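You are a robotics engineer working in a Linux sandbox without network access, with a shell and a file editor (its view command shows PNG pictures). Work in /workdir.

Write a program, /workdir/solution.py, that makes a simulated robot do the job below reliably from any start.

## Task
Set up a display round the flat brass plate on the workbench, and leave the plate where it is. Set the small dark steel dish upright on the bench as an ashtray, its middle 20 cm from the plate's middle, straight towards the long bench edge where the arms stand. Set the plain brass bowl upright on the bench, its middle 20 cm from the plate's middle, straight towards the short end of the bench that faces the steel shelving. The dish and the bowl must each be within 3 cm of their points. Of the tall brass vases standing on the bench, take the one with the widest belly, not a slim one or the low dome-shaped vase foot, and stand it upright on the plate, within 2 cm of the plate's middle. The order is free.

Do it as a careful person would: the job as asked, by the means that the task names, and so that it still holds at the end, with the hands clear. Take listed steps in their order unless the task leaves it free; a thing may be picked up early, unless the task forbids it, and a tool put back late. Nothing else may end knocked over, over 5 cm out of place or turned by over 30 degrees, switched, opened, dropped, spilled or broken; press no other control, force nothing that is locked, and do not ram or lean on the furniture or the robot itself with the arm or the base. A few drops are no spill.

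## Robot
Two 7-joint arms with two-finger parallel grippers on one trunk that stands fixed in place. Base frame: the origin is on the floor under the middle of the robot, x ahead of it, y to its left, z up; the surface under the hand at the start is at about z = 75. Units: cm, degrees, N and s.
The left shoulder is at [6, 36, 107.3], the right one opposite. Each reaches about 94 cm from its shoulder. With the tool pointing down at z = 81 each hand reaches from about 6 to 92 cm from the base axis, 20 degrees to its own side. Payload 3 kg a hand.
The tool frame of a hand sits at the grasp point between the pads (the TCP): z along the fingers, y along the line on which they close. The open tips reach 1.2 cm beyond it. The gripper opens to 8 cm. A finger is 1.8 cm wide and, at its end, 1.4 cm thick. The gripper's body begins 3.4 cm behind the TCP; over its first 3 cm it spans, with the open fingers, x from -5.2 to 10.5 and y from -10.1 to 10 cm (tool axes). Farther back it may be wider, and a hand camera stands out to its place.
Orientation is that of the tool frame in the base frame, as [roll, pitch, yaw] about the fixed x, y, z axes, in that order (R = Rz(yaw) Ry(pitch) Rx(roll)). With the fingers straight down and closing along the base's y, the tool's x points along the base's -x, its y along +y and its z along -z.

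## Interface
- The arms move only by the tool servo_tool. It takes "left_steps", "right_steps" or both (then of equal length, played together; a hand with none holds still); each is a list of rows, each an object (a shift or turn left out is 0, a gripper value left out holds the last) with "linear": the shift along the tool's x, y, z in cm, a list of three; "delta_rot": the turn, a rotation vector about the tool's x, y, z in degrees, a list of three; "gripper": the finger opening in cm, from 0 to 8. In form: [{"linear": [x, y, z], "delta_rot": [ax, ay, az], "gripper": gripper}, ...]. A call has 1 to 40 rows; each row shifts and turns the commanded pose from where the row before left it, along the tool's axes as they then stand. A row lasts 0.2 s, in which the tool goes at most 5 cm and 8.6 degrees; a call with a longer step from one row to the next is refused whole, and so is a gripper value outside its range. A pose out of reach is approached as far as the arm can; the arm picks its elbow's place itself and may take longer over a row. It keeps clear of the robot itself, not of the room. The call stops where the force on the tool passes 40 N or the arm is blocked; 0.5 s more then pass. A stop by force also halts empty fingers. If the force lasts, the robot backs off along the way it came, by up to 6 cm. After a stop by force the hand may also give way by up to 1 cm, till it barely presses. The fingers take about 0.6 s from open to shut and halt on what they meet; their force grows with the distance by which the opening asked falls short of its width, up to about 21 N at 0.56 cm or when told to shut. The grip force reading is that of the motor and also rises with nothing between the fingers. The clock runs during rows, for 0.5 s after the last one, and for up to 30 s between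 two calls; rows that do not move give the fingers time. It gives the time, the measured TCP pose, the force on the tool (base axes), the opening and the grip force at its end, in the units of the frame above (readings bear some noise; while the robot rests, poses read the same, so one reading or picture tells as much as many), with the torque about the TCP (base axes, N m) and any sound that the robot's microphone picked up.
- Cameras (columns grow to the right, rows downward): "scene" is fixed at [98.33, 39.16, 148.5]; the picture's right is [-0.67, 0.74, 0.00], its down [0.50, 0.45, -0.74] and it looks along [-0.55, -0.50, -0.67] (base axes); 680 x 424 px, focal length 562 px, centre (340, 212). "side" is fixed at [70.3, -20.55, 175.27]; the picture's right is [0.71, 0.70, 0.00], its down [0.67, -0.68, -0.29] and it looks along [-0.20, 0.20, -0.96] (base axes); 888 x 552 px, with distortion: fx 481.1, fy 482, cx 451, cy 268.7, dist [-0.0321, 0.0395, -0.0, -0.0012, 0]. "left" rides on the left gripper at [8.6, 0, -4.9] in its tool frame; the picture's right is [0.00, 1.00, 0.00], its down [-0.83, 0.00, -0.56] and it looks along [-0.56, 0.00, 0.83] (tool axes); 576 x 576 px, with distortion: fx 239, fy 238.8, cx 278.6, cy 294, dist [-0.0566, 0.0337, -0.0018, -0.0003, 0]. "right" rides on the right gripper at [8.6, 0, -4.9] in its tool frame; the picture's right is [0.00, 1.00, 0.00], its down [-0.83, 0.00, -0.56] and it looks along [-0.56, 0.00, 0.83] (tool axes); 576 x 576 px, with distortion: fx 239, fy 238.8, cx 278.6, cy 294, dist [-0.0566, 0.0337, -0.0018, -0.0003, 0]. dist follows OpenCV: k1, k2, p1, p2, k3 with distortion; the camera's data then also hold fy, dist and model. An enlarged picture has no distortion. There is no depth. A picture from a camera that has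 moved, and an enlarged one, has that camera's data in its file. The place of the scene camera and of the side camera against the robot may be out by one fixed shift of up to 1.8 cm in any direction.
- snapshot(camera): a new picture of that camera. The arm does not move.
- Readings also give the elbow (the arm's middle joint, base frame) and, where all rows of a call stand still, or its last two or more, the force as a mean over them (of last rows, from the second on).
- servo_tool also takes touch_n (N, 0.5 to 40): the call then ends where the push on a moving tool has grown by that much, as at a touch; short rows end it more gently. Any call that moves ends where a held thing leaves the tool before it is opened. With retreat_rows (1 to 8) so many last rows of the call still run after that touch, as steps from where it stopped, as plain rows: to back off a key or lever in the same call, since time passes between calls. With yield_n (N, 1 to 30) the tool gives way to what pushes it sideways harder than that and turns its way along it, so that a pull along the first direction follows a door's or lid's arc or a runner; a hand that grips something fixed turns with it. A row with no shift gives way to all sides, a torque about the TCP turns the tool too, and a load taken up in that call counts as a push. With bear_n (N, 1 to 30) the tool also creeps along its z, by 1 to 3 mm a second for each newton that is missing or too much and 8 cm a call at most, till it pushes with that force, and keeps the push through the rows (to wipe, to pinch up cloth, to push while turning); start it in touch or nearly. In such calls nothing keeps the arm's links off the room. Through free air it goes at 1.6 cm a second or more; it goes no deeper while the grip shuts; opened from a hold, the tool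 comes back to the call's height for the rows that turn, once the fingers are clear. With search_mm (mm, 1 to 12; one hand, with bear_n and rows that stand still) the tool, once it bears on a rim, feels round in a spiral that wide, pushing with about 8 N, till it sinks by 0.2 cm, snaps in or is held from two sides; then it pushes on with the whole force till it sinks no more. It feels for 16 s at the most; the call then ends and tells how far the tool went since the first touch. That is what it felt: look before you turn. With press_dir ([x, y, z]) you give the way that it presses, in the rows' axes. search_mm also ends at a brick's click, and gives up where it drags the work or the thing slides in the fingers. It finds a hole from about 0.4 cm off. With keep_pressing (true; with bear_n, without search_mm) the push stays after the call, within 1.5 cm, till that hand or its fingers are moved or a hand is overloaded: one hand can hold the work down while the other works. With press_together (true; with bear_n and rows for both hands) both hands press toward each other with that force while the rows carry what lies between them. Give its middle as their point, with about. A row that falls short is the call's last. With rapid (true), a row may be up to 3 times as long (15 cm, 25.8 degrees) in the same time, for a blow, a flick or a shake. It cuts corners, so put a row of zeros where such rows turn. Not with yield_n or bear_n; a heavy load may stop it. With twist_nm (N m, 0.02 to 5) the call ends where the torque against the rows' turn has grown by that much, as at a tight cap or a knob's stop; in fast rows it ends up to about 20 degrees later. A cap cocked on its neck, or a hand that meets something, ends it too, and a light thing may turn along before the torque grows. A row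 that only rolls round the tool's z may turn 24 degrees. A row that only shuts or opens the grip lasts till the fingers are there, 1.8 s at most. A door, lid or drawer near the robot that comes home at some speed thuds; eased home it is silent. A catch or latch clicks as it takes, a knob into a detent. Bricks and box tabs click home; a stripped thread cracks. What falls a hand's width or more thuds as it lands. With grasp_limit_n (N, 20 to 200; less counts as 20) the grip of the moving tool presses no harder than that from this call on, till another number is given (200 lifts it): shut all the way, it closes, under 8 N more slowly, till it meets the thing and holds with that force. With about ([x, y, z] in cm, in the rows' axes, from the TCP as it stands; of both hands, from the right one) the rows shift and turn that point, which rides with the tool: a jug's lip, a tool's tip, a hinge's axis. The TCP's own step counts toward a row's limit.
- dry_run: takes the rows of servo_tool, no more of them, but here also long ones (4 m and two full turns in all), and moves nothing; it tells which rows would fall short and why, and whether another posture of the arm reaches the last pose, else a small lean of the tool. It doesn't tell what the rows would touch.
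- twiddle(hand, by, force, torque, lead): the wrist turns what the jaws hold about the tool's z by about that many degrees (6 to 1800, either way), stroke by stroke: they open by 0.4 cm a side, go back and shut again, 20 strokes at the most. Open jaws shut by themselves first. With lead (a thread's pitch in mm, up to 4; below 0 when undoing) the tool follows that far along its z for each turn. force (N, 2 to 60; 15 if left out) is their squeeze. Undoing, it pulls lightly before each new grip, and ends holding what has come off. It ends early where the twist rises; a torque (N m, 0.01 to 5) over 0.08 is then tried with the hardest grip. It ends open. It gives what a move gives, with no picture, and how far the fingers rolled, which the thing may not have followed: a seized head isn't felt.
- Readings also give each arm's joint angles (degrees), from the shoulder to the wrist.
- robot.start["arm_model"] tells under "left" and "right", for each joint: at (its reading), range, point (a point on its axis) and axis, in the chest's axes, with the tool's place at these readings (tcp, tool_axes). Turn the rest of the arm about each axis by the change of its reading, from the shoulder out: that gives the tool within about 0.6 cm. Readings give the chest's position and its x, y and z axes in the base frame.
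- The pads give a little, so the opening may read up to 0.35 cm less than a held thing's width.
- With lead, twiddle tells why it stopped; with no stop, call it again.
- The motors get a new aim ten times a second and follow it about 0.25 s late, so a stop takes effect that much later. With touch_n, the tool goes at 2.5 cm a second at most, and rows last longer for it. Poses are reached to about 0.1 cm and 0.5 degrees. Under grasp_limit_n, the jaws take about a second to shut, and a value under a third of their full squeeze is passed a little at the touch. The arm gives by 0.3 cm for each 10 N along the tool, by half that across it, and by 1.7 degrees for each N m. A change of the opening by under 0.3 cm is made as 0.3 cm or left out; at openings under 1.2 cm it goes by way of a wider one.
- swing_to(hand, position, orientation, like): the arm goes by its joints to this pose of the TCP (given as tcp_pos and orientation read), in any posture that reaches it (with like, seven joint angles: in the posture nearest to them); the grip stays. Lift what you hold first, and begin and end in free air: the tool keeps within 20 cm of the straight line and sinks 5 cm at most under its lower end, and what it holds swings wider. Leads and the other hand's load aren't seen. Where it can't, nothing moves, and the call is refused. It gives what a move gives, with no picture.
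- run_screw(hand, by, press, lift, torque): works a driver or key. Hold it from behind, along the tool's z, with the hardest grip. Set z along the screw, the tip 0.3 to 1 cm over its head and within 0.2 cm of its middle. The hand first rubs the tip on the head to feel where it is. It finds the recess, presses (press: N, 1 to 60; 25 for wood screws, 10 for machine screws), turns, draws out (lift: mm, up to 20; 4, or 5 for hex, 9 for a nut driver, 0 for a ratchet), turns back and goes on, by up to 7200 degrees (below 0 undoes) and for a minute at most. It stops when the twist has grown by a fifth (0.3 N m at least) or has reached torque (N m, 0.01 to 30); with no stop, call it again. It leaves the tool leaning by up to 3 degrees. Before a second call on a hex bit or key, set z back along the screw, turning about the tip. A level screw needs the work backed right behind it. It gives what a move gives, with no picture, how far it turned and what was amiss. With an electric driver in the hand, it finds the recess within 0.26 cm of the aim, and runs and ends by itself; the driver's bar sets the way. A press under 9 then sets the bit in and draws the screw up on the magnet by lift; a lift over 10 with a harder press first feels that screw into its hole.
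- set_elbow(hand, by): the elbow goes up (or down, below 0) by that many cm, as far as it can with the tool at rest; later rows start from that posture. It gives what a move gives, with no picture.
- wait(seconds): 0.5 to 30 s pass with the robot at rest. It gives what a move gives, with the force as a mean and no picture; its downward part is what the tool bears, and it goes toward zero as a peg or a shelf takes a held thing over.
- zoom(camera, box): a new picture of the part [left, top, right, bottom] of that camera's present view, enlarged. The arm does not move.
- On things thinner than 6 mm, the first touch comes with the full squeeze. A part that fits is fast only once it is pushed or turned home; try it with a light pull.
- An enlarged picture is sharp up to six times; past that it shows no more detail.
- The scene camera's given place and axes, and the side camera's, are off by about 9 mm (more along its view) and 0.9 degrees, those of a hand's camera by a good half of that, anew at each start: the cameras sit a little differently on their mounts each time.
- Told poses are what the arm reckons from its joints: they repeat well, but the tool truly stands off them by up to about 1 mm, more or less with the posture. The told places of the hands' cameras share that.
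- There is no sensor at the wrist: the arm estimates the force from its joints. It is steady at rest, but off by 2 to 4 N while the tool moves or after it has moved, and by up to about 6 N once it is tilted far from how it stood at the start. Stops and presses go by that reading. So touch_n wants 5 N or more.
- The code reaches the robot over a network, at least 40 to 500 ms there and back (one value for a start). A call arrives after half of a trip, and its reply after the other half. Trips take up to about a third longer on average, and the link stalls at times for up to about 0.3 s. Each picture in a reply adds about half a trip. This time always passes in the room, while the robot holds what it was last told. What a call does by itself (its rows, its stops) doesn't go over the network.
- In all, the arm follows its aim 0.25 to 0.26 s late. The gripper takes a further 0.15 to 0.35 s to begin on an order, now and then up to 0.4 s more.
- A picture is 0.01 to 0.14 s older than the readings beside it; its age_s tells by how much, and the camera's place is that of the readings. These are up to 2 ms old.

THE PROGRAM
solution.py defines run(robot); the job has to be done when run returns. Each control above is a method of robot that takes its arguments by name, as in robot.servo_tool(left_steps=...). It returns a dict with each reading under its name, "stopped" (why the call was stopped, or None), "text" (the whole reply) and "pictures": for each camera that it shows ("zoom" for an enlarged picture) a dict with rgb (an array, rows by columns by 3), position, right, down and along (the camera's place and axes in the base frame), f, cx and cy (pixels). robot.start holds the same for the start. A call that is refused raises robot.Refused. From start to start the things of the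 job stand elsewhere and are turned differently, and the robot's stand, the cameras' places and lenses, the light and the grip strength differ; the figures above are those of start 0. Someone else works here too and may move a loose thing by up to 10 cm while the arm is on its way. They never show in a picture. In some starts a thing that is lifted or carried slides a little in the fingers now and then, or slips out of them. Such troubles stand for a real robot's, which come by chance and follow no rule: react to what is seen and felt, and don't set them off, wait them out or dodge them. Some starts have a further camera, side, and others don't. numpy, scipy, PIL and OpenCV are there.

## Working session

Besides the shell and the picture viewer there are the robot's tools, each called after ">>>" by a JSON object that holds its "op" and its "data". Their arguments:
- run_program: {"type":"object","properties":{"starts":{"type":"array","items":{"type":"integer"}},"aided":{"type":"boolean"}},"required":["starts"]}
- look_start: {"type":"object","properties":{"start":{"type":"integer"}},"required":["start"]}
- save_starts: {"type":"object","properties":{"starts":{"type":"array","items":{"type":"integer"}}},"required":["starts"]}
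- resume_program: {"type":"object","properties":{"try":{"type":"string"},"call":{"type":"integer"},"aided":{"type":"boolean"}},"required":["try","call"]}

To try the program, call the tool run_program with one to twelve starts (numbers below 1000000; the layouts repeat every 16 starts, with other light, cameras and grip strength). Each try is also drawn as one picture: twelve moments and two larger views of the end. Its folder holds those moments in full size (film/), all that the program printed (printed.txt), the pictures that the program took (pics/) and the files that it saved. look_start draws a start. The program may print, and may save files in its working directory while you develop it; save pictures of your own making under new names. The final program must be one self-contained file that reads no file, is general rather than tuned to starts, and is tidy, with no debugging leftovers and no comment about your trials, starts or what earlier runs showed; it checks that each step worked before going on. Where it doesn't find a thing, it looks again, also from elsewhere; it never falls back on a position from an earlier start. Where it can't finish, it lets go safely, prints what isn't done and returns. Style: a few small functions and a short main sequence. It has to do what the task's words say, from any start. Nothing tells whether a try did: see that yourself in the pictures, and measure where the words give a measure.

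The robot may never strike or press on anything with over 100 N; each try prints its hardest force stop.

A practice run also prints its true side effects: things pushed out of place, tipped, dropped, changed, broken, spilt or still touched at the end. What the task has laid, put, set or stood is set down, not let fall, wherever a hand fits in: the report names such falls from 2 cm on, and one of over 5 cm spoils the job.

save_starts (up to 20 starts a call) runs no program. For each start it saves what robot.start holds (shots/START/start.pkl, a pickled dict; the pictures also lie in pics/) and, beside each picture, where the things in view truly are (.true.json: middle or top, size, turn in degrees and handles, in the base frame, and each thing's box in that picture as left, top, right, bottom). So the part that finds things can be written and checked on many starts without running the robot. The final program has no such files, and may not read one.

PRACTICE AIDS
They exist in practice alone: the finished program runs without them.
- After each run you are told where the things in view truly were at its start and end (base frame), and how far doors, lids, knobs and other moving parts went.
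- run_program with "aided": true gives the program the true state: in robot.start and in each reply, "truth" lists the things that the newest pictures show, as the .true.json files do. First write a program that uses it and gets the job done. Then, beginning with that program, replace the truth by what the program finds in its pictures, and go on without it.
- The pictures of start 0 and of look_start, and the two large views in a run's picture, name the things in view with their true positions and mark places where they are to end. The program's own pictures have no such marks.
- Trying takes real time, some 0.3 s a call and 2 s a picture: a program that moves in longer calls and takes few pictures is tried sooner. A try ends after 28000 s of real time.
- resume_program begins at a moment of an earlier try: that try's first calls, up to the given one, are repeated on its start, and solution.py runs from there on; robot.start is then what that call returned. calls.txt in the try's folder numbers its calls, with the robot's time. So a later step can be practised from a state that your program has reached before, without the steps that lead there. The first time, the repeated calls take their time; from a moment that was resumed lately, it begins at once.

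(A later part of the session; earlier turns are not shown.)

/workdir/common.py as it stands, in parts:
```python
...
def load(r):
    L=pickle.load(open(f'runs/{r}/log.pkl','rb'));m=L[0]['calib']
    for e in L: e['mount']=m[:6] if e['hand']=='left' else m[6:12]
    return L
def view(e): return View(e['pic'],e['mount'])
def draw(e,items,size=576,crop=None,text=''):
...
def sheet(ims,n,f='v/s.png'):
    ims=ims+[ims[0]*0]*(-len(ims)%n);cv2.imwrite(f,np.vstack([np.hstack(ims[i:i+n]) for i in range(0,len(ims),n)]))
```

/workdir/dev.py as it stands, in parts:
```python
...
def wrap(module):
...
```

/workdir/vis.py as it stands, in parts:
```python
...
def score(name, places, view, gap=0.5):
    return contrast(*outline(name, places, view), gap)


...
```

View /workdir/runs/013_start32/film.png

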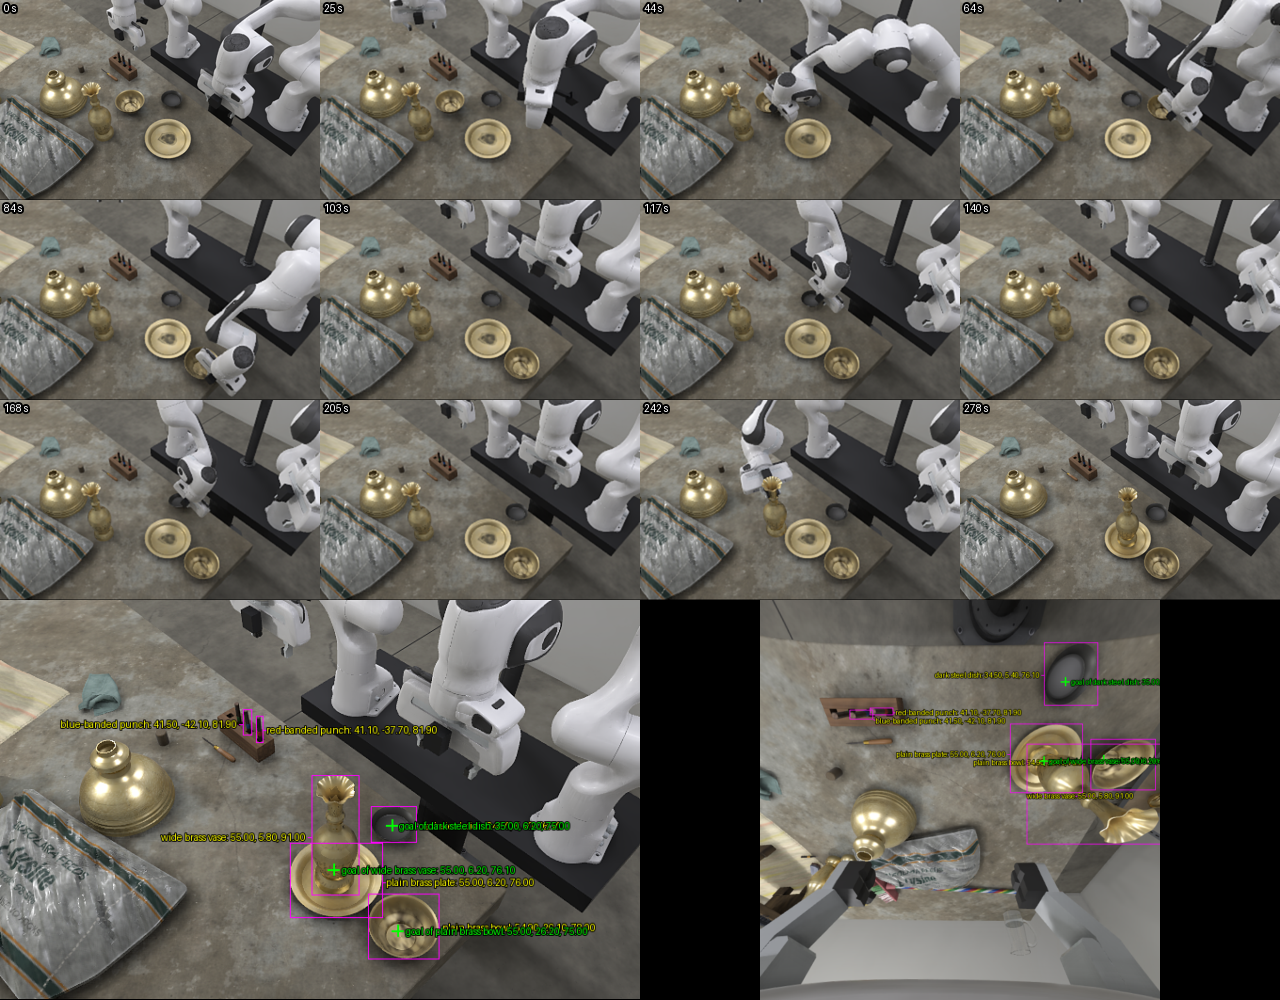

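>>> {"op": "run_program", "data": {"starts": [100044,100045,100046,100047,271828,314159,577215,662607,141421,173205,918273,864200]}}

```text
start 100044: the program ran to its end; ended at 195 s after 159 calls; force stops 0; side effects: none; picture: runs/014_start100044/film.png
truly, at the start (base frame, cm): dark steel dish middle [37.7, -19.7, 76.1], turned -175.0 degrees; workbench left end top [52.0, 3.0, 75.0], turned -90.0 degrees; plain brass bowl middle [52.0, -19.0, 78.0], turned -90.0 degrees; wide brass vase middle [80.2, -14.6, 90.6], turned -96.0 degrees; plain brass plate middle [62.1, 12.6, 76.0], turned -90.0 degrees; red-banded punch middle [46.1, -32.7, 81.9], turned 45.0 degrees; blue-banded punch middle [46.5, -37.1, 81.9], turned 88.0 degrees; green-banded punch middle [46.5, -41.3, 81.9], turned 143.0 degrees; wooden-handled scriber middle [54.6, -41.8, 75.6], turned -87.0 degrees; wooden punch block middle [46.5, -39.0, 77.7], turned -90.0 degrees; large brass vase foot middle [82.4, -42.8, 84.8], turned -70.0 degrees
truly, at the end (base frame, cm): dark steel dish middle [42.1, 12.4, 76.1], turned -173.0 degrees; workbench left end top [52.0, 3.0, 75.0], turned -90.0 degrees; plain brass bowl middle [61.8, 32.6, 78.0], turned -91.0 degrees; wide brass vase middle [61.9, 12.1, 91.0], turned -66.0 degrees; plain brass plate middle [62.1, 12.6, 76.0], turned -90.0 degrees; red-banded punch middle [46.1, -32.7, 81.9], turned 45.0 degrees; blue-banded punch middle [46.5, -37.1, 81.9], turned 88.0 degrees; green-banded punch middle [46.5, -41.3, 81.9], turned 143.0 degrees

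start 100045: the program ran to its end; ended at 170 s after 138 calls; force stops 0; side effects: none; picture: runs/014_start100045/film.png
truly, at the start (base frame, cm): dark steel dish middle [40.1, 0.4, 76.1], turned -112.0 degrees; workbench left end top [52.0, -2.0, 75.0], turned -90.0 degrees; plain brass bowl middle [52.0, -24.0, 78.0], turned -90.0 degrees; wide brass vase middle [67.0, -16.0, 90.6], turned -120.0 degrees; plain brass plate middle [63.6, 5.3, 76.0], turned -90.0 degrees; red-banded punch middle [46.1, -37.7, 81.9], turned 45.0 degrees; blue-banded punch middle [46.5, -42.1, 81.9], turned 88.0 degrees; green-banded punch middle [46.5, -46.3, 81.9], turned 143.0 degrees; wooden punch block middle [46.5, -44.0, 77.7], turned -90.0 degrees; wooden-handled scriber middle [54.6, -46.8, 75.6], turned -87.0 degrees
truly, at the end (base frame, cm): dark steel dish middle [43.6, 5.3, 76.1], turned -116.0 degrees; workbench left end top [52.0, -2.0, 75.0], turned -90.0 degrees; plain brass bowl middle [63.5, 25.1, 78.0], turned -108.0 degrees; wide brass vase middle [63.8, 5.2, 91.0], turned -100.0 degrees; plain brass plate middle [63.6, 5.3, 76.0], turned -90.0 degrees; red-banded punch middle [46.1, -37.7, 81.9], turned 45.0 degrees; blue-banded punch middle [46.5, -42.1, 81.9], turned 88.0 degrees

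start 100046: the program ran to its end; ended at 182 s after 144 calls; force stops 0; side effects: none; picture: runs/014_start100046/film.png
truly, at the start (base frame, cm): dark steel dish middle [38.1, -5.8, 76.1], turned -172.0 degrees; workbench left end top [52.0, -7.0, 75.0], turned -90.0 degrees; plain brass bowl middle [52.0, -29.0, 78.0], turned -90.0 degrees; wide brass vase middle [78.7, -29.5, 90.6], turned -146.0 degrees; plain brass plate middle [65.6, -10.0, 76.0], turned -90.0 degrees; red-banded punch middle [46.1, -42.7, 81.9], turned 45.0 degrees; blue-banded punch middle [46.5, -47.1, 81.9], turned 88.0 degrees; green-banded punch middle [46.5, -51.3, 81.9], turned 143.0 degrees; wooden punch block middle [46.5, -49.0, 77.7], turned -90.0 degrees; wooden-handled scriber middle [54.6, -51.8, 75.6], turned -87.0 degrees; brown felt dauber middle [64.0, -65.0, 77.1], turned -90.0 degrees; large brass vase foot middle [82.4, -52.8, 84.8], turned -70.0 degrees
truly, at the end (base frame, cm): dark steel dish middle [45.7, -10.6, 76.1], turned -176.0 degrees; workbench left end top [52.0, -7.0, 75.0], turned -90.0 degrees; plain brass bowl middle [65.5, 10.1, 78.0], turned -108.0 degrees; wide brass vase middle [65.5, -9.8, 91.0], turned -126.0 degrees; plain brass plate middle [65.6, -10.0, 76.0], turned -90.0 degrees; red-banded punch middle [46.1, -42.7, 81.9], turned 45.0 degrees; blue-banded punch middle [46.5, -47.1, 81.9], turned 88.0 degrees

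start 100047: the program ran to its end; ended at 199 s after 139 calls; force stops 0; side effects: none; picture: runs/014_start100047/film.png
truly, at the start (base frame, cm): dark steel dish middle [40.9, 12.5, 76.1], turned 8.0 degrees; workbench left end top [47.0, 3.0, 75.0], turned -90.0 degrees; plain brass bowl middle [39.1, -17.9, 78.0], turned -79.0 degrees; wide brass vase middle [70.1, -16.9, 90.6], turned -73.0 degrees; plain brass plate middle [60.3, 2.5, 76.0], turned -90.0 degrees; red-banded punch middle [41.1, -32.7, 81.9], turned 45.0 degrees; blue-banded punch middle [41.5, -37.1, 81.9], turned 88.0 degrees; green-banded punch middle [41.5, -41.3, 81.9], turned 143.0 degrees; wooden-handled scriber middle [49.6, -41.8, 75.6], turned -87.0 degrees; large brass vase foot middle [77.4, -42.8, 84.8], turned -70.0 degrees; wooden punch block middle [41.5, -39.0, 77.7], turned -90.0 degrees
truly, at the end (base frame, cm): dark steel dish middle [40.9, 1.7, 76.1], turned 0.0 degrees; workbench left end top [47.0, 3.0, 75.0], turned -90.0 degrees; plain brass bowl middle [60.1, 22.5, 78.0], turned -72.0 degrees; wide brass vase middle [60.3, 2.8, 91.0], turned -53.0 degrees; plain brass plate middle [60.3, 2.5, 76.0], turned -90.0 degrees; red-banded punch middle [41.1, -32.7, 81.9], turned 45.0 degrees; blue-banded punch middle [41.5, -37.1, 81.9], turned 88.0 degrees; green-banded punch middle [41.5, -41.3, 81.9], turned 143.0 degrees

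start 271828: the program ran to its end; ended at 172 s after 141 calls; force stops 0; side effects: none; picture: runs/014_start271828/film.png
truly, at the start (base frame, cm): dark steel dish middle [37.6, -15.6, 76.1], turned -180.0 degrees; workbench left end top [52.0, -2.0, 75.0], turned -90.0 degrees; plain brass bowl middle [52.0, -24.0, 78.0], turned -90.0 degrees; wide brass vase middle [74.7, -22.9, 90.6], turned 175.0 degrees; plain brass plate middle [60.4, -4.3, 76.0], turned -90.0 degrees; red-banded punch middle [46.1, -37.7, 81.9], turned 45.0 degrees; blue-banded punch middle [46.5, -42.1, 81.9], turned 88.0 degrees; green-banded punch middle [46.5, -46.3, 81.9], turned 143.0 degrees; wooden punch block middle [46.5, -44.0, 77.7], turned -90.0 degrees; wooden-handled scriber middle [54.6, -46.8, 75.6], turned -87.0 degrees; large brass vase foot middle [82.4, -47.8, 84.8], turned -70.0 degrees
truly, at the end (base frame, cm): dark steel dish middle [40.5, -4.8, 76.1], turned -180.0 degrees; workbench left end top [52.0, -2.0, 75.0], turned -90.0 degrees; plain brass bowl middle [60.2, 15.7, 78.0], turned -109.0 degrees; wide brass vase middle [60.4, -3.9, 91.0], turned -165.0 degrees; plain brass plate middle [60.4, -4.3, 76.0], turned -90.0 degrees; red-banded punch middle [46.1, -37.7, 81.9], turned 45.0 degrees; blue-banded punch middle [46.5, -42.1, 81.9], turned 88.0 degrees

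start 314159: the program ran to its end; ended at 209 s after 139 calls; force stops 0; side effects: none; picture: runs/014_start314159/film.png
truly, at the start (base frame, cm): dark steel dish middle [40.9, 12.5, 76.1], turned 8.0 degrees; workbench left end top [47.0, 3.0, 75.0], turned -90.0 degrees; plain brass bowl middle [39.1, -17.9, 78.0], turned -79.0 degrees; wide brass vase middle [70.1, -16.9, 90.6], turned -73.0 degrees; plain brass plate middle [60.3, 2.5, 76.0], turned -90.0 degrees; red-banded punch middle [41.1, -32.7, 81.9], turned 45.0 degrees; blue-banded punch middle [41.5, -37.1, 81.9], turned 88.0 degrees; green-banded punch middle [41.5, -41.3, 81.9], turned 143.0 degrees; wooden punch block middle [41.5, -39.0, 77.7], turned -90.0 degrees; wooden-handled scriber middle [49.6, -41.8, 75.6], turned -87.0 degrees; large brass vase foot middle [77.4, -42.8, 84.8], turned -70.0 degrees
truly, at the end (base frame, cm): dark steel dish middle [40.7, 2.3, 76.1], turned -2.0 degrees; workbench left end top [47.0, 3.0, 75.0], turned -90.0 degrees; plain brass bowl middle [60.3, 22.4, 78.0], turned -72.0 degrees; wide brass vase middle [60.4, 2.8, 91.0], turned -53.0 degrees; plain brass plate middle [60.3, 2.5, 76.0], turned -90.0 degrees; red-banded punch middle [41.1, -32.7, 81.9], turned 45.0 degrees; blue-banded punch middle [41.5, -37.1, 81.9], turned 88.0 degrees; green-banded punch middle [41.5, -41.3, 81.9], turned 143.0 degrees

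start 577215: the program ran to its end; ended at 181 s after 156 calls; force stops 0; side effects: none; picture: runs/014_start577215/film.png
truly, at the start (base frame, cm): dark steel dish middle [40.9, 12.5, 76.1], turned 8.0 degrees; workbench left end top [47.0, 3.0, 75.0], turned -90.0 degrees; plain brass bowl middle [39.1, -17.9, 78.0], turned -79.0 degrees; wide brass vase middle [70.1, -16.9, 90.6], turned -73.0 degrees; plain brass plate middle [60.3, 2.5, 76.0], turned -90.0 degrees; red-banded punch middle [41.1, -32.7, 81.9], turned 45.0 degrees; blue-banded punch middle [41.5, -37.1, 81.9], turned 88.0 degrees; green-banded punch middle [41.5, -41.3, 81.9], turned 143.0 degrees; wooden-handled scriber middle [49.6, -41.8, 75.6], turned -87.0 degrees; wooden punch block middle [41.5, -39.0, 77.7], turned -90.0 degrees; large brass vase foot middle [77.4, -42.8, 84.8], turned -70.0 degrees; brown felt dauber middle [59.0, -55.0, 77.1], turned -90.0 degrees
truly, at the end (base frame, cm): dark steel dish middle [40.9, 1.6, 76.1], turned 2.0 degrees; workbench left end top [47.0, 3.0, 75.0], turned -90.0 degrees; plain brass bowl middle [60.0, 22.5, 78.0], turned -73.0 degrees; wide brass vase middle [60.2, 2.9, 91.0], turned -53.0 degrees; plain brass plate middle [60.3, 2.5, 76.0], turned -90.0 degrees; red-banded punch middle [41.1, -32.7, 81.9], turned 45.0 degrees; blue-banded punch middle [41.5, -37.1, 81.9], turned 88.0 degrees; green-banded punch middle [41.5, -41.3, 81.9], turned 143.0 degrees
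Setback: the right hand did not get there (out of reach)

start 662607: the program ran to its end; ended at 186 s after 138 calls; force stops 0; side effects: none; picture: runs/014_start662607/film.png
truly, at the start (base frame, cm): dark steel dish middle [40.9, 12.5, 76.1], turned 8.0 degrees; workbench left end top [47.0, 3.0, 75.0], turned -90.0 degrees; plain brass bowl middle [39.1, -17.9, 78.0], turned -79.0 degrees; wide brass vase middle [70.1, -16.9, 90.6], turned -73.0 degrees; plain brass plate middle [60.3, 2.5, 76.0], turned -90.0 degrees; red-banded punch middle [41.1, -32.7, 81.9], turned 45.0 degrees; large brass vase foot middle [77.4, -42.8, 84.8], turned -70.0 degrees; wooden-handled scriber middle [49.6, -41.8, 75.6], turned -87.0 degrees; wooden punch block middle [41.5, -39.0, 77.7], turned -90.0 degrees
truly, at the end (base frame, cm): dark steel dish middle [40.4, 2.6, 76.1], turned -1.0 degrees; workbench left end top [47.0, 3.0, 75.0], turned -90.0 degrees; plain brass bowl middle [60.2, 22.5, 78.0], turned -72.0 degrees; wide brass vase middle [60.3, 2.7, 91.0], turned -56.0 degrees; plain brass plate middle [60.3, 2.5, 76.0], turned -90.0 degrees; red-banded punch middle [41.1, -32.7, 81.9], turned 45.0 degrees; blue-banded punch middle [41.5, -37.1, 81.9], turned 88.0 degrees; green-banded punch middle [41.5, -41.3, 81.9], turned 143.0 degrees

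start 141421: the program ran to its end; ended at 194 s after 138 calls; force stops 0; side effects: none; picture: runs/014_start141421/film.png
truly, at the start (base frame, cm): dark steel dish middle [40.1, 0.4, 76.1], turned -112.0 degrees; workbench left end top [52.0, -2.0, 75.0], turned -90.0 degrees; plain brass bowl middle [52.0, -24.0, 78.0], turned -90.0 degrees; wide brass vase middle [67.0, -16.0, 90.6], turned -120.0 degrees; plain brass plate middle [63.6, 5.3, 76.0], turned -90.0 degrees; red-banded punch middle [46.1, -37.7, 81.9], turned 45.0 degrees; blue-banded punch middle [46.5, -42.1, 81.9], turned 88.0 degrees; green-banded punch middle [46.5, -46.3, 81.9], turned 143.0 degrees; wooden-handled scriber middle [54.6, -46.8, 75.6], turned -87.0 degrees; wooden punch block middle [46.5, -44.0, 77.7], turned -90.0 degrees; large brass vase foot middle [82.4, -47.8, 84.8], turned -70.0 degrees
truly, at the end (base frame, cm): dark steel dish middle [43.7, 5.2, 76.1], turned -113.0 degrees; workbench left end top [52.0, -2.0, 75.0], turned -90.0 degrees; plain brass bowl middle [63.4, 25.3, 78.0], turned -108.0 degrees; wide brass vase middle [63.6, 5.0, 91.0], turned -100.0 degrees; plain brass plate middle [63.6, 5.3, 76.0], turned -90.0 degrees; red-banded punch middle [46.1, -37.7, 81.9], turned 45.0 degrees; blue-banded punch middle [46.5, -42.1, 81.9], turned 88.0 degrees; green-banded punch middle [46.5, -46.3, 81.9], turned 143.0 degrees

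start 173205: the program ran to its end; ended at 196 s after 135 calls; force stops 0; side effects: none; picture: runs/014_start173205/film.png
truly, at the start (base frame, cm): dark steel dish middle [47.2, 3.3, 76.1], turned 48.0 degrees; workbench left end top [57.0, -2.0, 75.0], turned -90.0 degrees; plain brass bowl middle [46.8, -21.8, 78.0], turned 100.0 degrees; wide brass vase middle [79.0, -13.2, 90.6], turned -28.0 degrees; plain brass plate middle [70.5, 6.0, 76.0], turned -90.0 degrees; red-banded punch middle [51.1, -37.7, 81.9], turned 45.0 degrees; blue-banded punch middle [51.5, -42.1, 81.9], turned 88.0 degrees; green-banded punch middle [51.5, -46.3, 81.9], turned 143.0 degrees; wooden punch block middle [51.5, -44.0, 77.7], turned -90.0 degrees; wooden-handled scriber middle [59.6, -46.8, 75.6], turned -87.0 degrees
truly, at the end (base frame, cm): dark steel dish middle [50.5, 5.7, 76.1], turned 49.0 degrees; workbench left end top [57.0, -2.0, 75.0], turned -90.0 degrees; plain brass bowl middle [70.3, 26.1, 78.0], turned 82.0 degrees; wide brass vase middle [70.4, 6.3, 91.0], turned -18.0 degrees; plain brass plate middle [70.5, 6.0, 76.0], turned -90.0 degrees; red-banded punch middle [51.1, -37.7, 81.9], turned 45.0 degrees; blue-banded punch middle [51.5, -42.1, 81.9], turned 88.0 degrees

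start 918273: the program ran to its end; ended at 291 s after 254 calls; force stops 0; side effects: plate was pushed out of place; picture: runs/014_start918273/film.png
truly, at the start (base frame, cm): dark steel dish middle [41.1, -4.8, 76.1], turned 162.0 degrees; workbench left end top [52.0, -7.0, 75.0], turned -90.0 degrees; plain brass bowl middle [46.9, -27.4, 78.0], turned -171.0 degrees; wide brass vase middle [80.8, -27.3, 90.6], turned 2.0 degrees; plain brass plate middle [64.4, 1.2, 76.0], turned -90.0 degrees; red-banded punch middle [46.1, -42.7, 81.9], turned 45.0 degrees; blue-banded punch middle [46.5, -47.1, 81.9], turned 88.0 degrees; green-banded punch middle [46.5, -51.3, 81.9], turned 143.0 degrees; wooden punch block middle [46.5, -49.0, 77.7], turned -90.0 degrees; wooden-handled scriber middle [54.6, -51.8, 75.6], turned -87.0 degrees
truly, at the end (base frame, cm): dark steel dish middle [41.6, 6.6, 76.1], turned 155.0 degrees; workbench left end top [52.0, -7.0, 75.0], turned -90.0 degrees; plain brass bowl middle [61.3, 26.6, 78.0], turned -168.0 degrees; wide brass vase middle [61.7, 7.1, 91.0], turned 23.0 degrees; plain brass plate middle [61.7, 6.8, 76.0], turned -105.0 degrees; red-banded punch middle [46.1, -42.7, 81.9], turned 45.0 degrees

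start 864200: the program ran to its end; ended at 223 s after 179 calls; force stops 0; side effects: none; picture: runs/014_start864200/film.png
truly, at the start (base frame, cm): dark steel dish middle [37.7, -27.8, 76.1], turned 3.0 degrees; workbench left end top [52.0, -7.0, 75.0], turned -90.0 degrees; plain brass bowl middle [56.0, -30.7, 78.0], turned -83.0 degrees; wide brass vase middle [73.8, -24.5, 90.6], turned -33.0 degrees; plain brass plate middle [59.9, 1.8, 76.0], turned -90.0 degrees; red-banded punch middle [46.1, -42.7, 81.9], turned 45.0 degrees; blue-banded punch middle [46.5, -47.1, 81.9], turned 88.0 degrees; green-banded punch middle [46.5, -51.3, 81.9], turned 143.0 degrees; wooden punch block middle [46.5, -49.0, 77.7], turned -90.0 degrees
truly, at the end (base frame, cm): dark steel dish middle [39.7, 1.4, 76.1], turned 2.0 degrees; workbench left end top [52.0, -7.0, 75.0], turned -90.0 degrees; plain brass bowl middle [59.4, 21.9, 78.0], turned -108.0 degrees; wide brass vase middle [60.1, 2.1, 91.0], turned 8.0 degrees; plain brass plate middle [59.9, 1.8, 76.0], turned -90.0 degrees; red-banded punch middle [46.1, -42.7, 81.9], turned 45.0 degrees
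Setback: the left hand did not get there (stopped in row 7 (left hand): the held thing left the tool; the commanded pose is now the measured one)
```

View /workdir/runs/014_start918273/film.png

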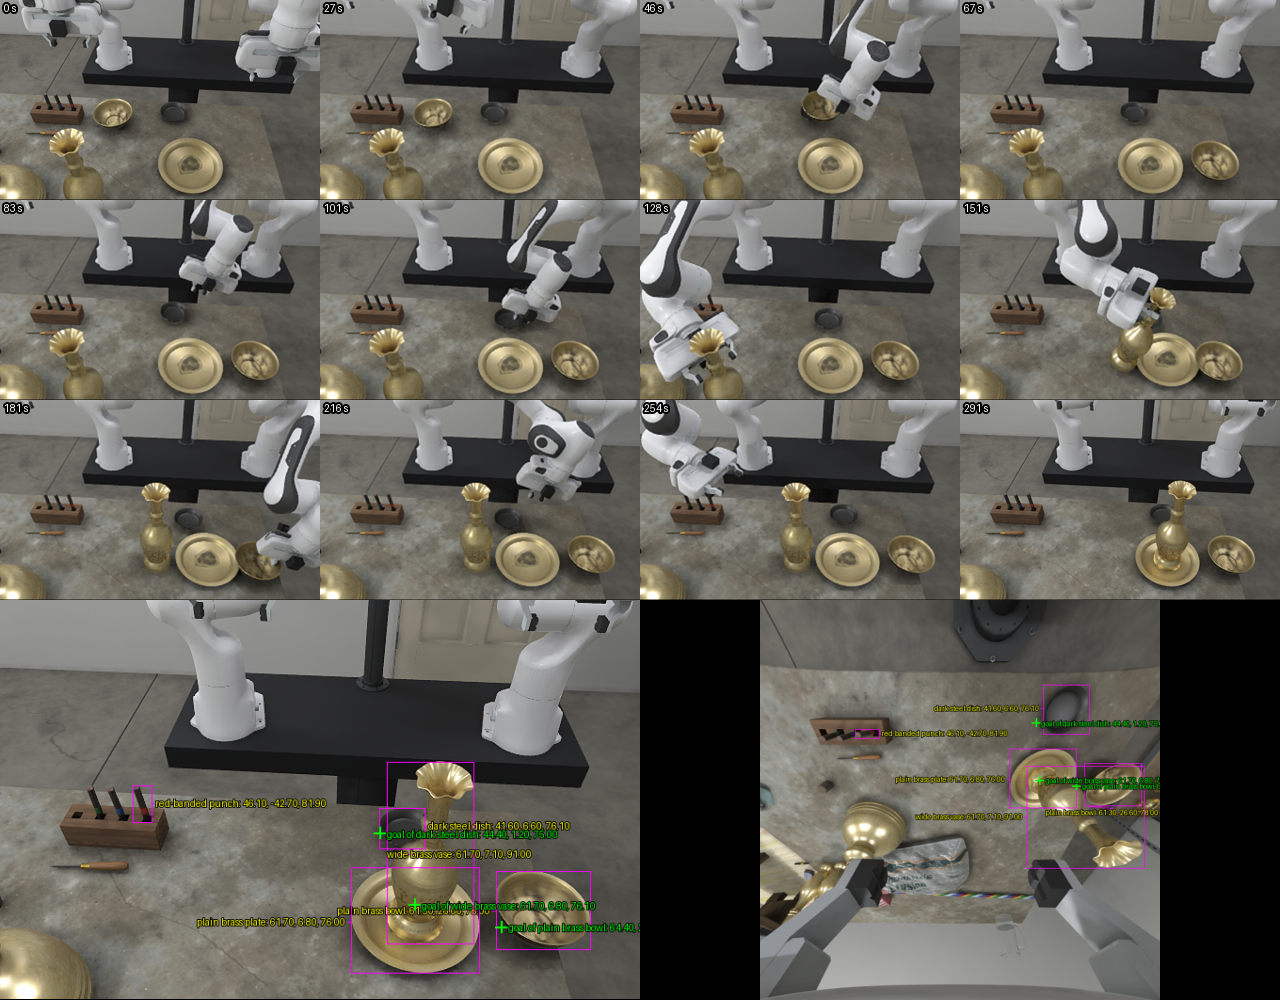

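```bash
cd /workdir && head -c 1500 runs/014_start918273/calls.txt; echo; ls runs/014_start918273/pics | head; cat > stub.py <<'E'
import sys; sys.path.insert(0,'/workdir')
import dev, act
run = dev.wrap(act)
E
cp stub.py solution.py
```

```text
1 1.4 s servo_tool
2 2.4 s servo_tool
3 2.5 s dry_run
4 4.6 s servo_tool
5 4.7 s dry_run
6 6.0 s servo_tool
7 6.1 s snapshot
8 6.5 s snapshot
9 6.8 s dry_run
10 8.7 s servo_tool
11 8.8 s dry_run
12 10.8 s servo_tool
13 10.8 s snapshot
14 11.0 s snapshot
15 21.6 s dry_run
16 23.2 s servo_tool
17 23.3 s dry_run
18 27.0 s servo_tool
19 28.9 s servo_tool
20 29.0 s snapshot
21 29.1 s snapshot
22 31.3 s servo_tool
23 31.4 s snapshot
24 33.0 s servo_tool
25 33.0 s snapshot
26 36.0 s servo_tool
27 37.1 s servo_tool
28 39.1 s servo_tool
29 39.2 s snapshot
30 39.3 s snapshot
31 42.7 s servo_tool
32 42.8 s snapshot
33 42.9 s snapshot
34 46.0 s servo_tool
35 46.1 s snapshot
36 46.2 s snapshot
37 49.4 s servo_tool
38 49.4 s snapshot
39 49.5 s snapshot
40 52.6 s servo_tool
41 52.7 s snapshot
42 52.8 s snapshot
43 55.5 s servo_tool
44 55.5 s snapshot
45 55.6 s snapshot
46 57.2 s servo_tool
47 60.5 s servo_tool
48 60.6 s snapshot
49 60.7 s snapshot
50 62.4 s servo_tool
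51 64.6 s servo_tool
52 66.6 s servo_tool
53 67.8 s servo_tool
54 67.8 s dry_run
55 69.7 s servo_tool
56 69.8 s dry_run
57 71.6 s servo_tool
58 71.7 s snapshot
59 71.8 s snapshot
60 75.7 s dry_run
61 77.6 s servo_tool
62 77.7 s dry_run
63 79.3 s servo_tool
64 80.7 s servo_tool
65 80.8 s snapshot
66 80.9 s snapshot
67 83.1 s servo_tool
68 83.2 s snapshot
69 84.8 s servo_tool
70 84.9 s snapshot
71 87.8 s servo_tool
72 89.0 s servo_tool
73 90.9 s servo_tool
74 91.0 s snapshot
75 91.1 s snapshot
76 93.7 s servo_tool
77 93.8 s snap
000_left.json
000_left.png
000_right.json
000_right.png
000_scene.json
000_scene.png
000_side.json
000_side.png
008_left.json
008_left.png
```

>>> {"op": "run_program", "data": {"starts": [918273,577215], "aided": true}}

```text
start 918273: the program ran to its end; ended at 323 s after 282 calls; force stops 0; side effects: plate was pushed out of place; picture: runs/015_start918273/film.png
truly, at the start (base frame, cm): dark steel dish middle [41.1, -4.8, 76.1], turned 162.0 degrees; workbench left end top [52.0, -7.0, 75.0], turned -90.0 degrees; plain brass bowl middle [46.9, -27.4, 78.0], turned -171.0 degrees; wide brass vase middle [80.8, -27.3, 90.6], turned 2.0 degrees; plain brass plate middle [64.4, 1.2, 76.0], turned -90.0 degrees; red-banded punch middle [46.1, -42.7, 81.9], turned 45.0 degrees; blue-banded punch middle [46.5, -47.1, 81.9], turned 88.0 degrees; green-banded punch middle [46.5, -51.3, 81.9], turned 143.0 degrees; wooden punch block middle [46.5, -49.0, 77.7], turned -90.0 degrees; wooden-handled scriber middle [54.6, -51.8, 75.6], turned -87.0 degrees
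truly, at the end (base frame, cm): dark steel dish middle [41.2, 7.3, 76.1], turned 154.0 degrees; workbench left end top [52.0, -7.0, 75.0], turned -90.0 degrees; plain brass bowl middle [60.8, 27.3, 78.0], turned -166.0 degrees; wide brass vase middle [61.3, 7.1, 91.0], turned 6.0 degrees; plain brass plate middle [61.2, 7.5, 76.0], turned -106.0 degrees; red-banded punch middle [46.1, -42.7, 81.9], turned 45.0 degrees
Setback: the right hand did not get there (stopped in row 6 (right hand): the held thing left the tool; the commanded pose is now the measured one)

start 577215: the program ran to its end; ended at 154 s after 138 calls; force stops 0; side effects: none; picture: runs/015_start577215/film.png
truly, at the start (base frame, cm): dark steel dish middle [40.9, 12.5, 76.1], turned 8.0 degrees; workbench left end top [47.0, 3.0, 75.0], turned -90.0 degrees; plain brass bowl middle [39.1, -17.9, 78.0], turned -79.0 degrees; wide brass vase middle [70.1, -16.9, 90.6], turned -73.0 degrees; plain brass plate middle [60.3, 2.5, 76.0], turned -90.0 degrees; red-banded punch middle [41.1, -32.7, 81.9], turned 45.0 degrees; blue-banded punch middle [41.5, -37.1, 81.9], turned 88.0 degrees; green-banded punch middle [41.5, -41.3, 81.9], turned 143.0 degrees; wooden-handled scriber middle [49.6, -41.8, 75.6], turned -87.0 degrees; wooden punch block middle [41.5, -39.0, 77.7], turned -90.0 degrees; large brass vase foot middle [77.4, -42.8, 84.8], turned -70.0 degrees; brown felt dauber middle [59.0, -55.0, 77.1], turned -90.0 degrees
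truly, at the end (base frame, cm): dark steel dish middle [40.9, 2.0, 76.1], turned 3.0 degrees; workbench left end top [47.0, 3.0, 75.0], turned -90.0 degrees; plain brass bowl middle [60.1, 22.5, 78.0], turned -72.0 degrees; wide brass vase middle [60.1, 2.9, 91.0], turned -52.0 degrees; plain brass plate middle [60.3, 2.5, 76.0], turned -90.0 degrees; red-banded punch middle [41.1, -32.7, 81.9], turned 45.0 degrees; blue-banded punch middle [41.5, -37.1, 81.9], turned 88.0 degrees; green-banded punch middle [41.5, -41.3, 81.9], turned 143.0 degrees
```

```bash
cd /workdir && awk '/plan vase/{f=1} f' runs/015_start918273/log.txt | grep -v -E "snap|miss|dry" | cut -c1-230 | head -60; sed -n 78,175p runs/014_start918273/calls.txt | tr '\n' ';'; echo; cat runs/014_start577215/calls.txt | awk '{printf "%s:%s ",$1,substr($4,1,4)}'
```

```text
    plan vase 1.6 right 1 50 70
96 115.4 servo right 12 [67.49, -43.64, 118.94] q [20, 1, -42, 117, 85, 68, -115] F [-0.4, -1.3, -1.2] w 8.01 0.1 
97 116.2 servo right 1 [67.48, -43.64, 118.94] q [20, 1, -42, 117, 85, 68, -115] F [-0.6, -1.5, -1.2] w 8.01 0.0 
100 118.0 servo right 5 [67.32, -43.9, 102.29] q [14, 18, -39, 123, 99, 76, -134] F [0.9, 0.2, -1.7] w 8.01 0.0 
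    find vase 1 [ 80.75 -27.37  75.08   0.01   0.01] 0.92 ERR [-0.05 -0.07]
102 119.8 servo right 5 [72.54, -37.02, 99.88] q [18, 25, -33, 116, 107, 71, -134] F [-0.7, -0.5, -0.8] w 8.01 0.1 
    find vase 1 [ 80.7  -27.39  75.1    0.02   0.01] 0.93 ERR [-0.1  -0.09]
104 122.1 servo right 4 [77.01, -32.0, 98.19] q [19, 31, -30, 109, 112, 66, -132] F [0.8, -0.4, -1.5] w 8.01 0.1 
    find vase 1 [ 80.61 -27.46  75.11   0.02   0.02] 0.88 ERR [-0.19 -0.16]
106 125.4 servo right 6 [80.43, -27.59, 96.61] q [21, 37, -28, 101, 117, 63, -130] F [0.1, -0.5, -1.5] w 8.01 0.2 
107 126.8 servo right 1 [80.52, -27.61, 96.62] q [21, 37, -28, 101, 117, 63, -130] F [1.9, -0.6, -0.6] w 3.72 21.9 
108 129.1 servo right 9 [80.58, -27.52, 102.55] q [22, 32, -29, 101, 112, 61, -125] F [-0.6, -0.3, -10.1] w 3.72 22.0 
    track vase [ 80.57 -27.19  81.16   0.6    0.42] 0.39 [-0.07  0.2   0.12  0.64  0.32] ERR [-0.11 -0.15  0.21] tilt 0
    via [[ 75.27 -17.84]
 [ 69.89  -8.31]] [np.float64(7.7), np.float64(9.7), np.float64(-7.0)]
111 131.7 servo right 5 [77.85, -22.78, 102.64] q [26, 28, -27, 106, 112, 60, -128] F [0.1, -0.1, -9.6] w 3.72 21.7 
    track vase [ 77.78 -22.53  81.23   0.29   0.62] 0.4 [-0.18  0.02  0.1   0.08  0.68] ERR [-0.15 -0.21  0.28] tilt 0
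114 134.0 servo right 5 [75.26, -18.13, 102.87] q [28, 24, -25, 110, 112, 58, -130] F [2.1, -2.3, 2.3] w 3.78 22.0 
    track vase [ 75.48 -18.49  75.29  -0.49  -0.68] 0.51 [ 0.02 -0.53 -6.07 -0.52 -0.35] ERR [-0.1   0.04  0.24] tilt 1
117 137.6 servo right 8 [72.53, -12.96, 107.96] q [34, 18, -25, 112, 108, 54, -125] F [0.9, -1.0, -9.1] w 3.72 21.4 
    track vase [ 72.01 -13.16  80.44  -0.05   0.81] 0.47 [-0.43 -0.32 -6.02  0.05  0.39] ERR [-0.07  0.05  0.28] tilt 1
120 140.5 servo right 8 [69.83, -8.58, 102.96] q [35, 20, -22, 115, 114, 54, -134] F [3.3, -2.0, 2.8] w 3.69 22.1 
    track vase [70.44 -9.86 76.71 -2.17 -0.62] 0.46 [ 0.13 -1.33 -4.74 -1.89  0.47] ERR [-0.64  1.34  1.15] tilt 10
123 142.8 servo right 5 [67.07, -3.63, 102.31] q [38, 20, -19, 116, 114, 53, -134] F [3.2, -1.6, -6.7] w 3.81 22.0 
      TRUE plate [64.4, 1.2, 76.0] -> [64.1, 1.8, 76.0] tilt 0 [75.0, 77.1]
    track vase [67.02 -5.61 77.42 -4.82  1.39] 0.4 [ 0.02 -2.08 -3.38 -4.65  1.05] ERR [-1.    3.01  1.81] tilt 18
126 145.1 servo right 5 [64.41, 1.06, 102.71] q [40, 19, -16, 116, 115, 52, -134] F [1.1, -1.8, -7.7] w 3.48 21.5 
      TRUE bowl [64.1, 21.2, 78.0] -> [64.2, 22.7, 78.0] tilt 0 [75.0, 81.0]
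      TRUE plate [64.1, 1.8, 76.0] -> [61.2, 7.5, 76.0] tilt 0 [75.0, 77.1]
    track vase [60.23  0.56 82.17 -1.84 10.44] 0.42 [-3.97 -0.89  0.97 -2.44  9.76] ERR [-1.24  3.66  6.06] tilt 17
129 146.9 servo right 1 [64.54, 1.0, 102.77] q [40, 19, -16, 115, 114, 52, -133] F [0.7, -1.2, -6.9] w 3.48 21.9 
130 148.1 servo right 16 [64.52, 0.9, 102.41] q [42, 20, -19, 116, 115, 53, -134] F [0.8, -2.0, -8.9] w 3.42 22.5 STOP stopped in row 3 (right hand): the force on the tool changed by as much as was asked; the commanded pose now li
131 149.5 servo right 30 [64.57, 0.96, 102.33] q [42, 20, -19, 116, 115, 53, -134] F [1.2, -1.8, -5.7] w 3.39 21.9 STOP stopped in row 4 (right hand): the force on the tool changed by as much as was asked; the commanded pose now l
    short 5.87
    track vase [60.45  0.06 81.96 -3.06 10.36] 0.41 [-4.03 -1.28  1.14 -3.62 10.03] ERR [-1.03  3.49  6.04] tilt 17
134 151.6 servo right 1 [64.56, 0.95, 102.39] q [42, 20, -18, 116, 116, 53, -134] F [1.1, -1.6, 0.4] w 7.95 0.1 
135 153.6 servo right 7 [60.04, -11.78, 105.86] q [35, 3, -24, 132, 103, 59, -134] F [2.9, 0.4, -0.6] w 7.98 0.6 
136 154.9 servo right 4 [60.05, -11.86, 119.11] q [35, -9, -21, 128, 90, 52, -115] F [1.8, 0.5, -0.4] w 7.95 0.1 
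138 158.3 servo right 13 [46.0, -22.01, 121.01] q [1, -26, 15, 124, 7, 81, 14] F [-1.0, 0.2, -0.3] w 7.95 0.1 
140 160.6 servo left 7 [46.13, 22.0, 120.96] q [-2, -26, 17, 123, 7, 82, 13] F [0.6, 0.0, 3.0] w 8.01 0.0 
      TRUE vase [64.3, -2.6, 91.3] -> [63.9, -9.5, 90.6] tilt 0 [75.0, 106.3]
    find plate 2 [61.18  7.41 75.06 -0.   -0.01] 0.82 ERR [-0.02 -0.09]
    find bowl 2 [64.38 22.8  75.05  0.   -0.01] 0.79 ERR [0.18 0.1 ]
    find dish 2 [44.4   0.62 75.05  0.   -0.  ] 0.82 ERR [-0.    0.02]
    find vase 2 [63.95 -9.61 75.07 -0.   -0.  ] 0.81 ERR [ 0.05 -0.11]
    survey bowl [0.18 0.1 ] plate [-0.02 -0.09] vase [ 0.05 -0.11] dish [-0.    0.02]
144 166.1 servo right 7 [44.04, -41.99, 120.94] q [6, -40, -17, 137, 4, 71, -54] F [-0.6, 0.9, -1.0] w 7.95 0.1 
    plan bowl 0.0 left 1 0 0
146 168.0 servo left 6 [64.33, 32.77, 119.22] q [-8, 4, 6, 97, 18, 81, -6] F [-0.2, -0.5, 1.7] w 8.01 0.1 
147 169.2 servo left 1 [64.33, 32.8, 119.19] q [-8, 4, 6, 97, 18, 80, -6] F [-0.1, 0.0, 1.5] w 3.99 0.0 
150 171.7 servo left 8 [64.27, 32.74, 91.06] q [-7, 19, 7, 119, 22, 44, -17] F [0.2, 0.2, 0.4] w 3.99 0.1 
    find bowl 1 [64.13 22.77 75.07 -0.   -0.01] 0.69 ERR [-0.07  0.07]
152 173.4 servo left 4 [64.12, 30.7, 84.46] q [-5, 26, 8, 119, 24, 36, -18] F [-0.9, 0.6, 1.0] w 3.99 0.0 
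    find bowl 1 [64.16 22.78 75.07 -0.01 -0.02] 0.66 ERR [-0.04  0.08]
154 176.3 servo left 6 [64.18, 29.18, 79.65] q [-5, 33, 9, 118, 25, 31, -19] F [-2.1, -0.4, 0.7] w 3.99 0.0 
155 177.5 servo left 1 [64.2, 29.18, 79.68] q [-5, 33, 9, 118, 25, 31, -19] F [-0.1, -1.0, 3.1] w 0.63 22.3 
156 179.5 servo left 7 [64.13, 29.22, 84.29] q [-4, 26, 8, 120, 24, 35, -17] F [-1.1, 0.1, -3.4] w 0.63 22.1 
    track bowl [64.28 22.81 79.5  -0.2  -1.3 ] 0.66 [ 0.19 -0.04 -0.15 -0.5  -1.28] ERR [ 0.21 -0.08 -0.02] tilt 1
    via [[64.75 33.33]
 [62.98 30.28]] [np.float64(17.2), np.float64(-2.1), np.float64(20.2)]
78 93.9 s snapshot;79 95.2 s servo_tool;80 98.8 s servo_tool;81 98.9 s snapshot;82 99.0 s snapshot;83 100.8 s servo_tool;84 102.9 s servo_tool;85 105.1 s servo_tool;86 106.7 s servo_tool;87 106.7 s dry_run;88 107.9 s servo_tool;89 108.0 s dry_run;90 110.0 s servo_tool;91 110.0 s snapshot;92 110.2 s snapshot;93 114.0 s dry_run;94 116.0 s servo_tool;95 116.0 s dry_run;96 119.1 s servo_tool;97 119.9 s servo_tool;98 120.0 s snapshot;99 120.1 s snapshot;100 121.7 s servo_tool;101 121.8 s snapshot;102 123.5 s servo_tool;103 123.6 s snapshot;104 125.2 s servo_tool;105 125.2 s snapshot;106 128.5 s servo_tool;107 130.2 s servo_tool;108 132.5 s servo_tool;109 132.6 s snapshot;110 132.7 s snapshot;111 135.6 s servo_tool;112 135.6 s snapshot;113 135.8 s snapshot;114 137.9 s servo_tool;115 138.0 s snapshot;116 138.1 s snapshot;117 140.2 s servo_tool;118 140.3 s snapshot;119 140.4 s snapshot;120 142.6 s servo_tool;121 142.7 s snapshot;122 142.8 s snapshot;123 145.0 s servo_tool;124 145.1 s snapshot;125 145.2 s snapshot;126 147.6 s servo_tool;127 147.7 s snapshot;128 147.8 s snapshot;129 149.5 s servo_tool;130 150.9 s servo_tool;131 152.3 s servo_tool;132 152.3 s snapshot;133 152.4 s snapshot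;134 154.3 s servo_tool;135 156.4 s servo_tool;136 157.8 s servo_tool;137 157.9 s dry_run;138 161.2 s servo_tool;139 161.3 s dry_run;140 163.3 s servo_tool;141 163.3 s snapshot;142 163.5 s snapshot;143 167.3 s dry_run;144 169.4 s servo_tool;145 169.5 s dry_run;146 171.3 s servo_tool;147 172.5 s servo_tool;148 172.5 s snapshot;149 172.7 s snapshot;150 174.8 s servo_tool;151 174.9 s snapshot;152 176.5 s servo_tool;153 176.5 s snapshot;154 179.4 s servo_tool;155 180.7 s servo_tool;156 182.7 s servo_tool;157 182.8 s snapshot;158 182.9 s snapshot;159 186.2 s servo_tool;160 186.3 s snapshot;161 186.4 s snapshot;162 188.5 s servo_tool;163 188.6 s snapshot;164 188.7 s snapshot;165 189.9 s servo_tool;166 193.1 s servo_tool;167 193.1 s snapshot;168 193.2 s snapshot;169 194.9 s servo_tool;170 197.1 s servo_tool;171 199.0 s servo_tool;172 200.2 s servo_tool;173 200.3 s dry_run;174 202.0 s servo_tool;175 202.1 s dry_run;
1:serv 2:serv 3:dry_ 4:serv 5:dry_ 6:serv 7:snap 8:snap 9:dry_ 10:serv 11:dry_ 12:serv 13:snap 14:snap 15:dry_ 16:serv 17:dry_ 18:serv 19:serv 20:snap 21:snap 22:serv 23:snap 24:serv 25:snap 26:serv 27:serv 28:serv 29:snap 30:snap 31:serv 32:snap 33:snap 34:serv 35:snap 36:snap 37:serv 38:snap 39:snap 40:serv 41:snap 42:snap 43:serv 44:snap 45:snap 46:serv 47:serv 48:snap 49:snap 50:serv 51:serv 52:serv 53:serv 54:dry_ 55:serv 56:dry_ 57:serv 58:snap 59:snap 60:dry_ 61:serv 62:dry_ 63:dry_ 64:dry_ 65:dry_ 66:serv 67:serv 68:snap 69:snap 70:serv 71:serv 72:dry_ 73:serv 74:dry_ 75:serv 76:snap 77:snap 78:dry_ 79:serv 80:dry_ 81:dry_ 82:dry_ 83:dry_ 84:serv 85:serv 86:snap 87:snap 88:serv 89:snap 90:serv 91:snap 92:serv 93:serv 94:serv 95:snap 96:snap 97:serv 98:snap 99:snap 100:serv 101:serv 102:snap 103:snap 104:serv 105:serv 106:serv 107:serv 108:dry_ 109:serv 110:dry_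 111:serv 112:snap 113:snap 114:dry_ 115:serv 116:dry_ 117:serv 118:serv 119:snap 120:snap 121:serv 122:snap 123:serv 124:snap 125:serv 126:snap 127:serv 128:serv 129:serv 130:snap 131:snap 132:serv 133:snap 134:snap 135:serv 136:snap 137:snap 138:serv 139:snap 140:snap 141:serv 142:snap 143:snap 144:serv 145:serv 146:snap 147:snap 148:serv 149:serv 150:serv 151:dry_ 152:serv 153:dry_ 154:serv 155:snap 156:snap 
```

```bash
cd /workdir && cat exp_h.txt; cat exp1.py; python3 - <<'E'
from common import *
L=load('015_start918273')
idx=[i for i,e in enumerate(L) if e.get('track',[0])[0]=='vase'][:6]
ims=[]
for i in idx[0:6:2]:
    for e in (L[i-1],L[i]):
        t=L[i]['truth']['vase'];p=np.r_[t['centre'][:2],t['foot_top_z'][0],0,0]
        ims.append(draw(e,[('vase',p)],size=480,text=f"{i} {float(score('vase',p,view(e),.35)):.2f}"))
sheet(ims[0::2]+ims[1::2],3)
E
```

```text
20.3
import act
from act import *
H=float(open('/workdir/exp_h.txt').read())
def run(robot):
    act.GRASP['vase']['up']=H
    d=Display(robot); d.survey()
    name='vase'
    goal=d.goal(name); grasp=GRASP[name]
    arm,side,yaw,gy=d.plan(name,goal,d.arms[1:])
    d.take_stance(40,42,0,d.arms[:1])
    d.approach(arm,name,side,yaw)
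    arm.grip(0)
    p0=arm.pose
    def rep(tag):
        arm.look(); T=robot.T['vase']
        NOTE('R',tag,'t',arm.state['t'],'w',arm.read('gripper_width'),'F',arm.read('ft_force'),'M',arm.read('torque'),'rel',np.array(T['centre'])-arm.pose[0],'tilt',T['tilt'],'z',T['centre'][2]-90.65)
    rep('grip')
    try:
        for k in range(1,8):
            arm.go(shifted(p0,k*1.0*UP),step=0.7); rep('lift%d'%k)
        p1=arm.pose; put=at_height(grasp_pose(name,goal,yaw,side),p1[0][2])
        for k in range(1,9):
            arm.go(shifted(p1,(put[0]-p1[0])*k/8),step=1.0); rep('carry%d'%k)
        for k in range(3):
            arm.play([{}]*5); rep('rest')
        arm.feel(shifted(arm.pose,-9*UP),0.4); rep('down')
    except Setback as e:
        print(e); rep('stop'); arm.play([{}]*5); rep('stop')
    arm.grip(8); arm.go(backed(arm.pose,14),step=2); rep('end')
```

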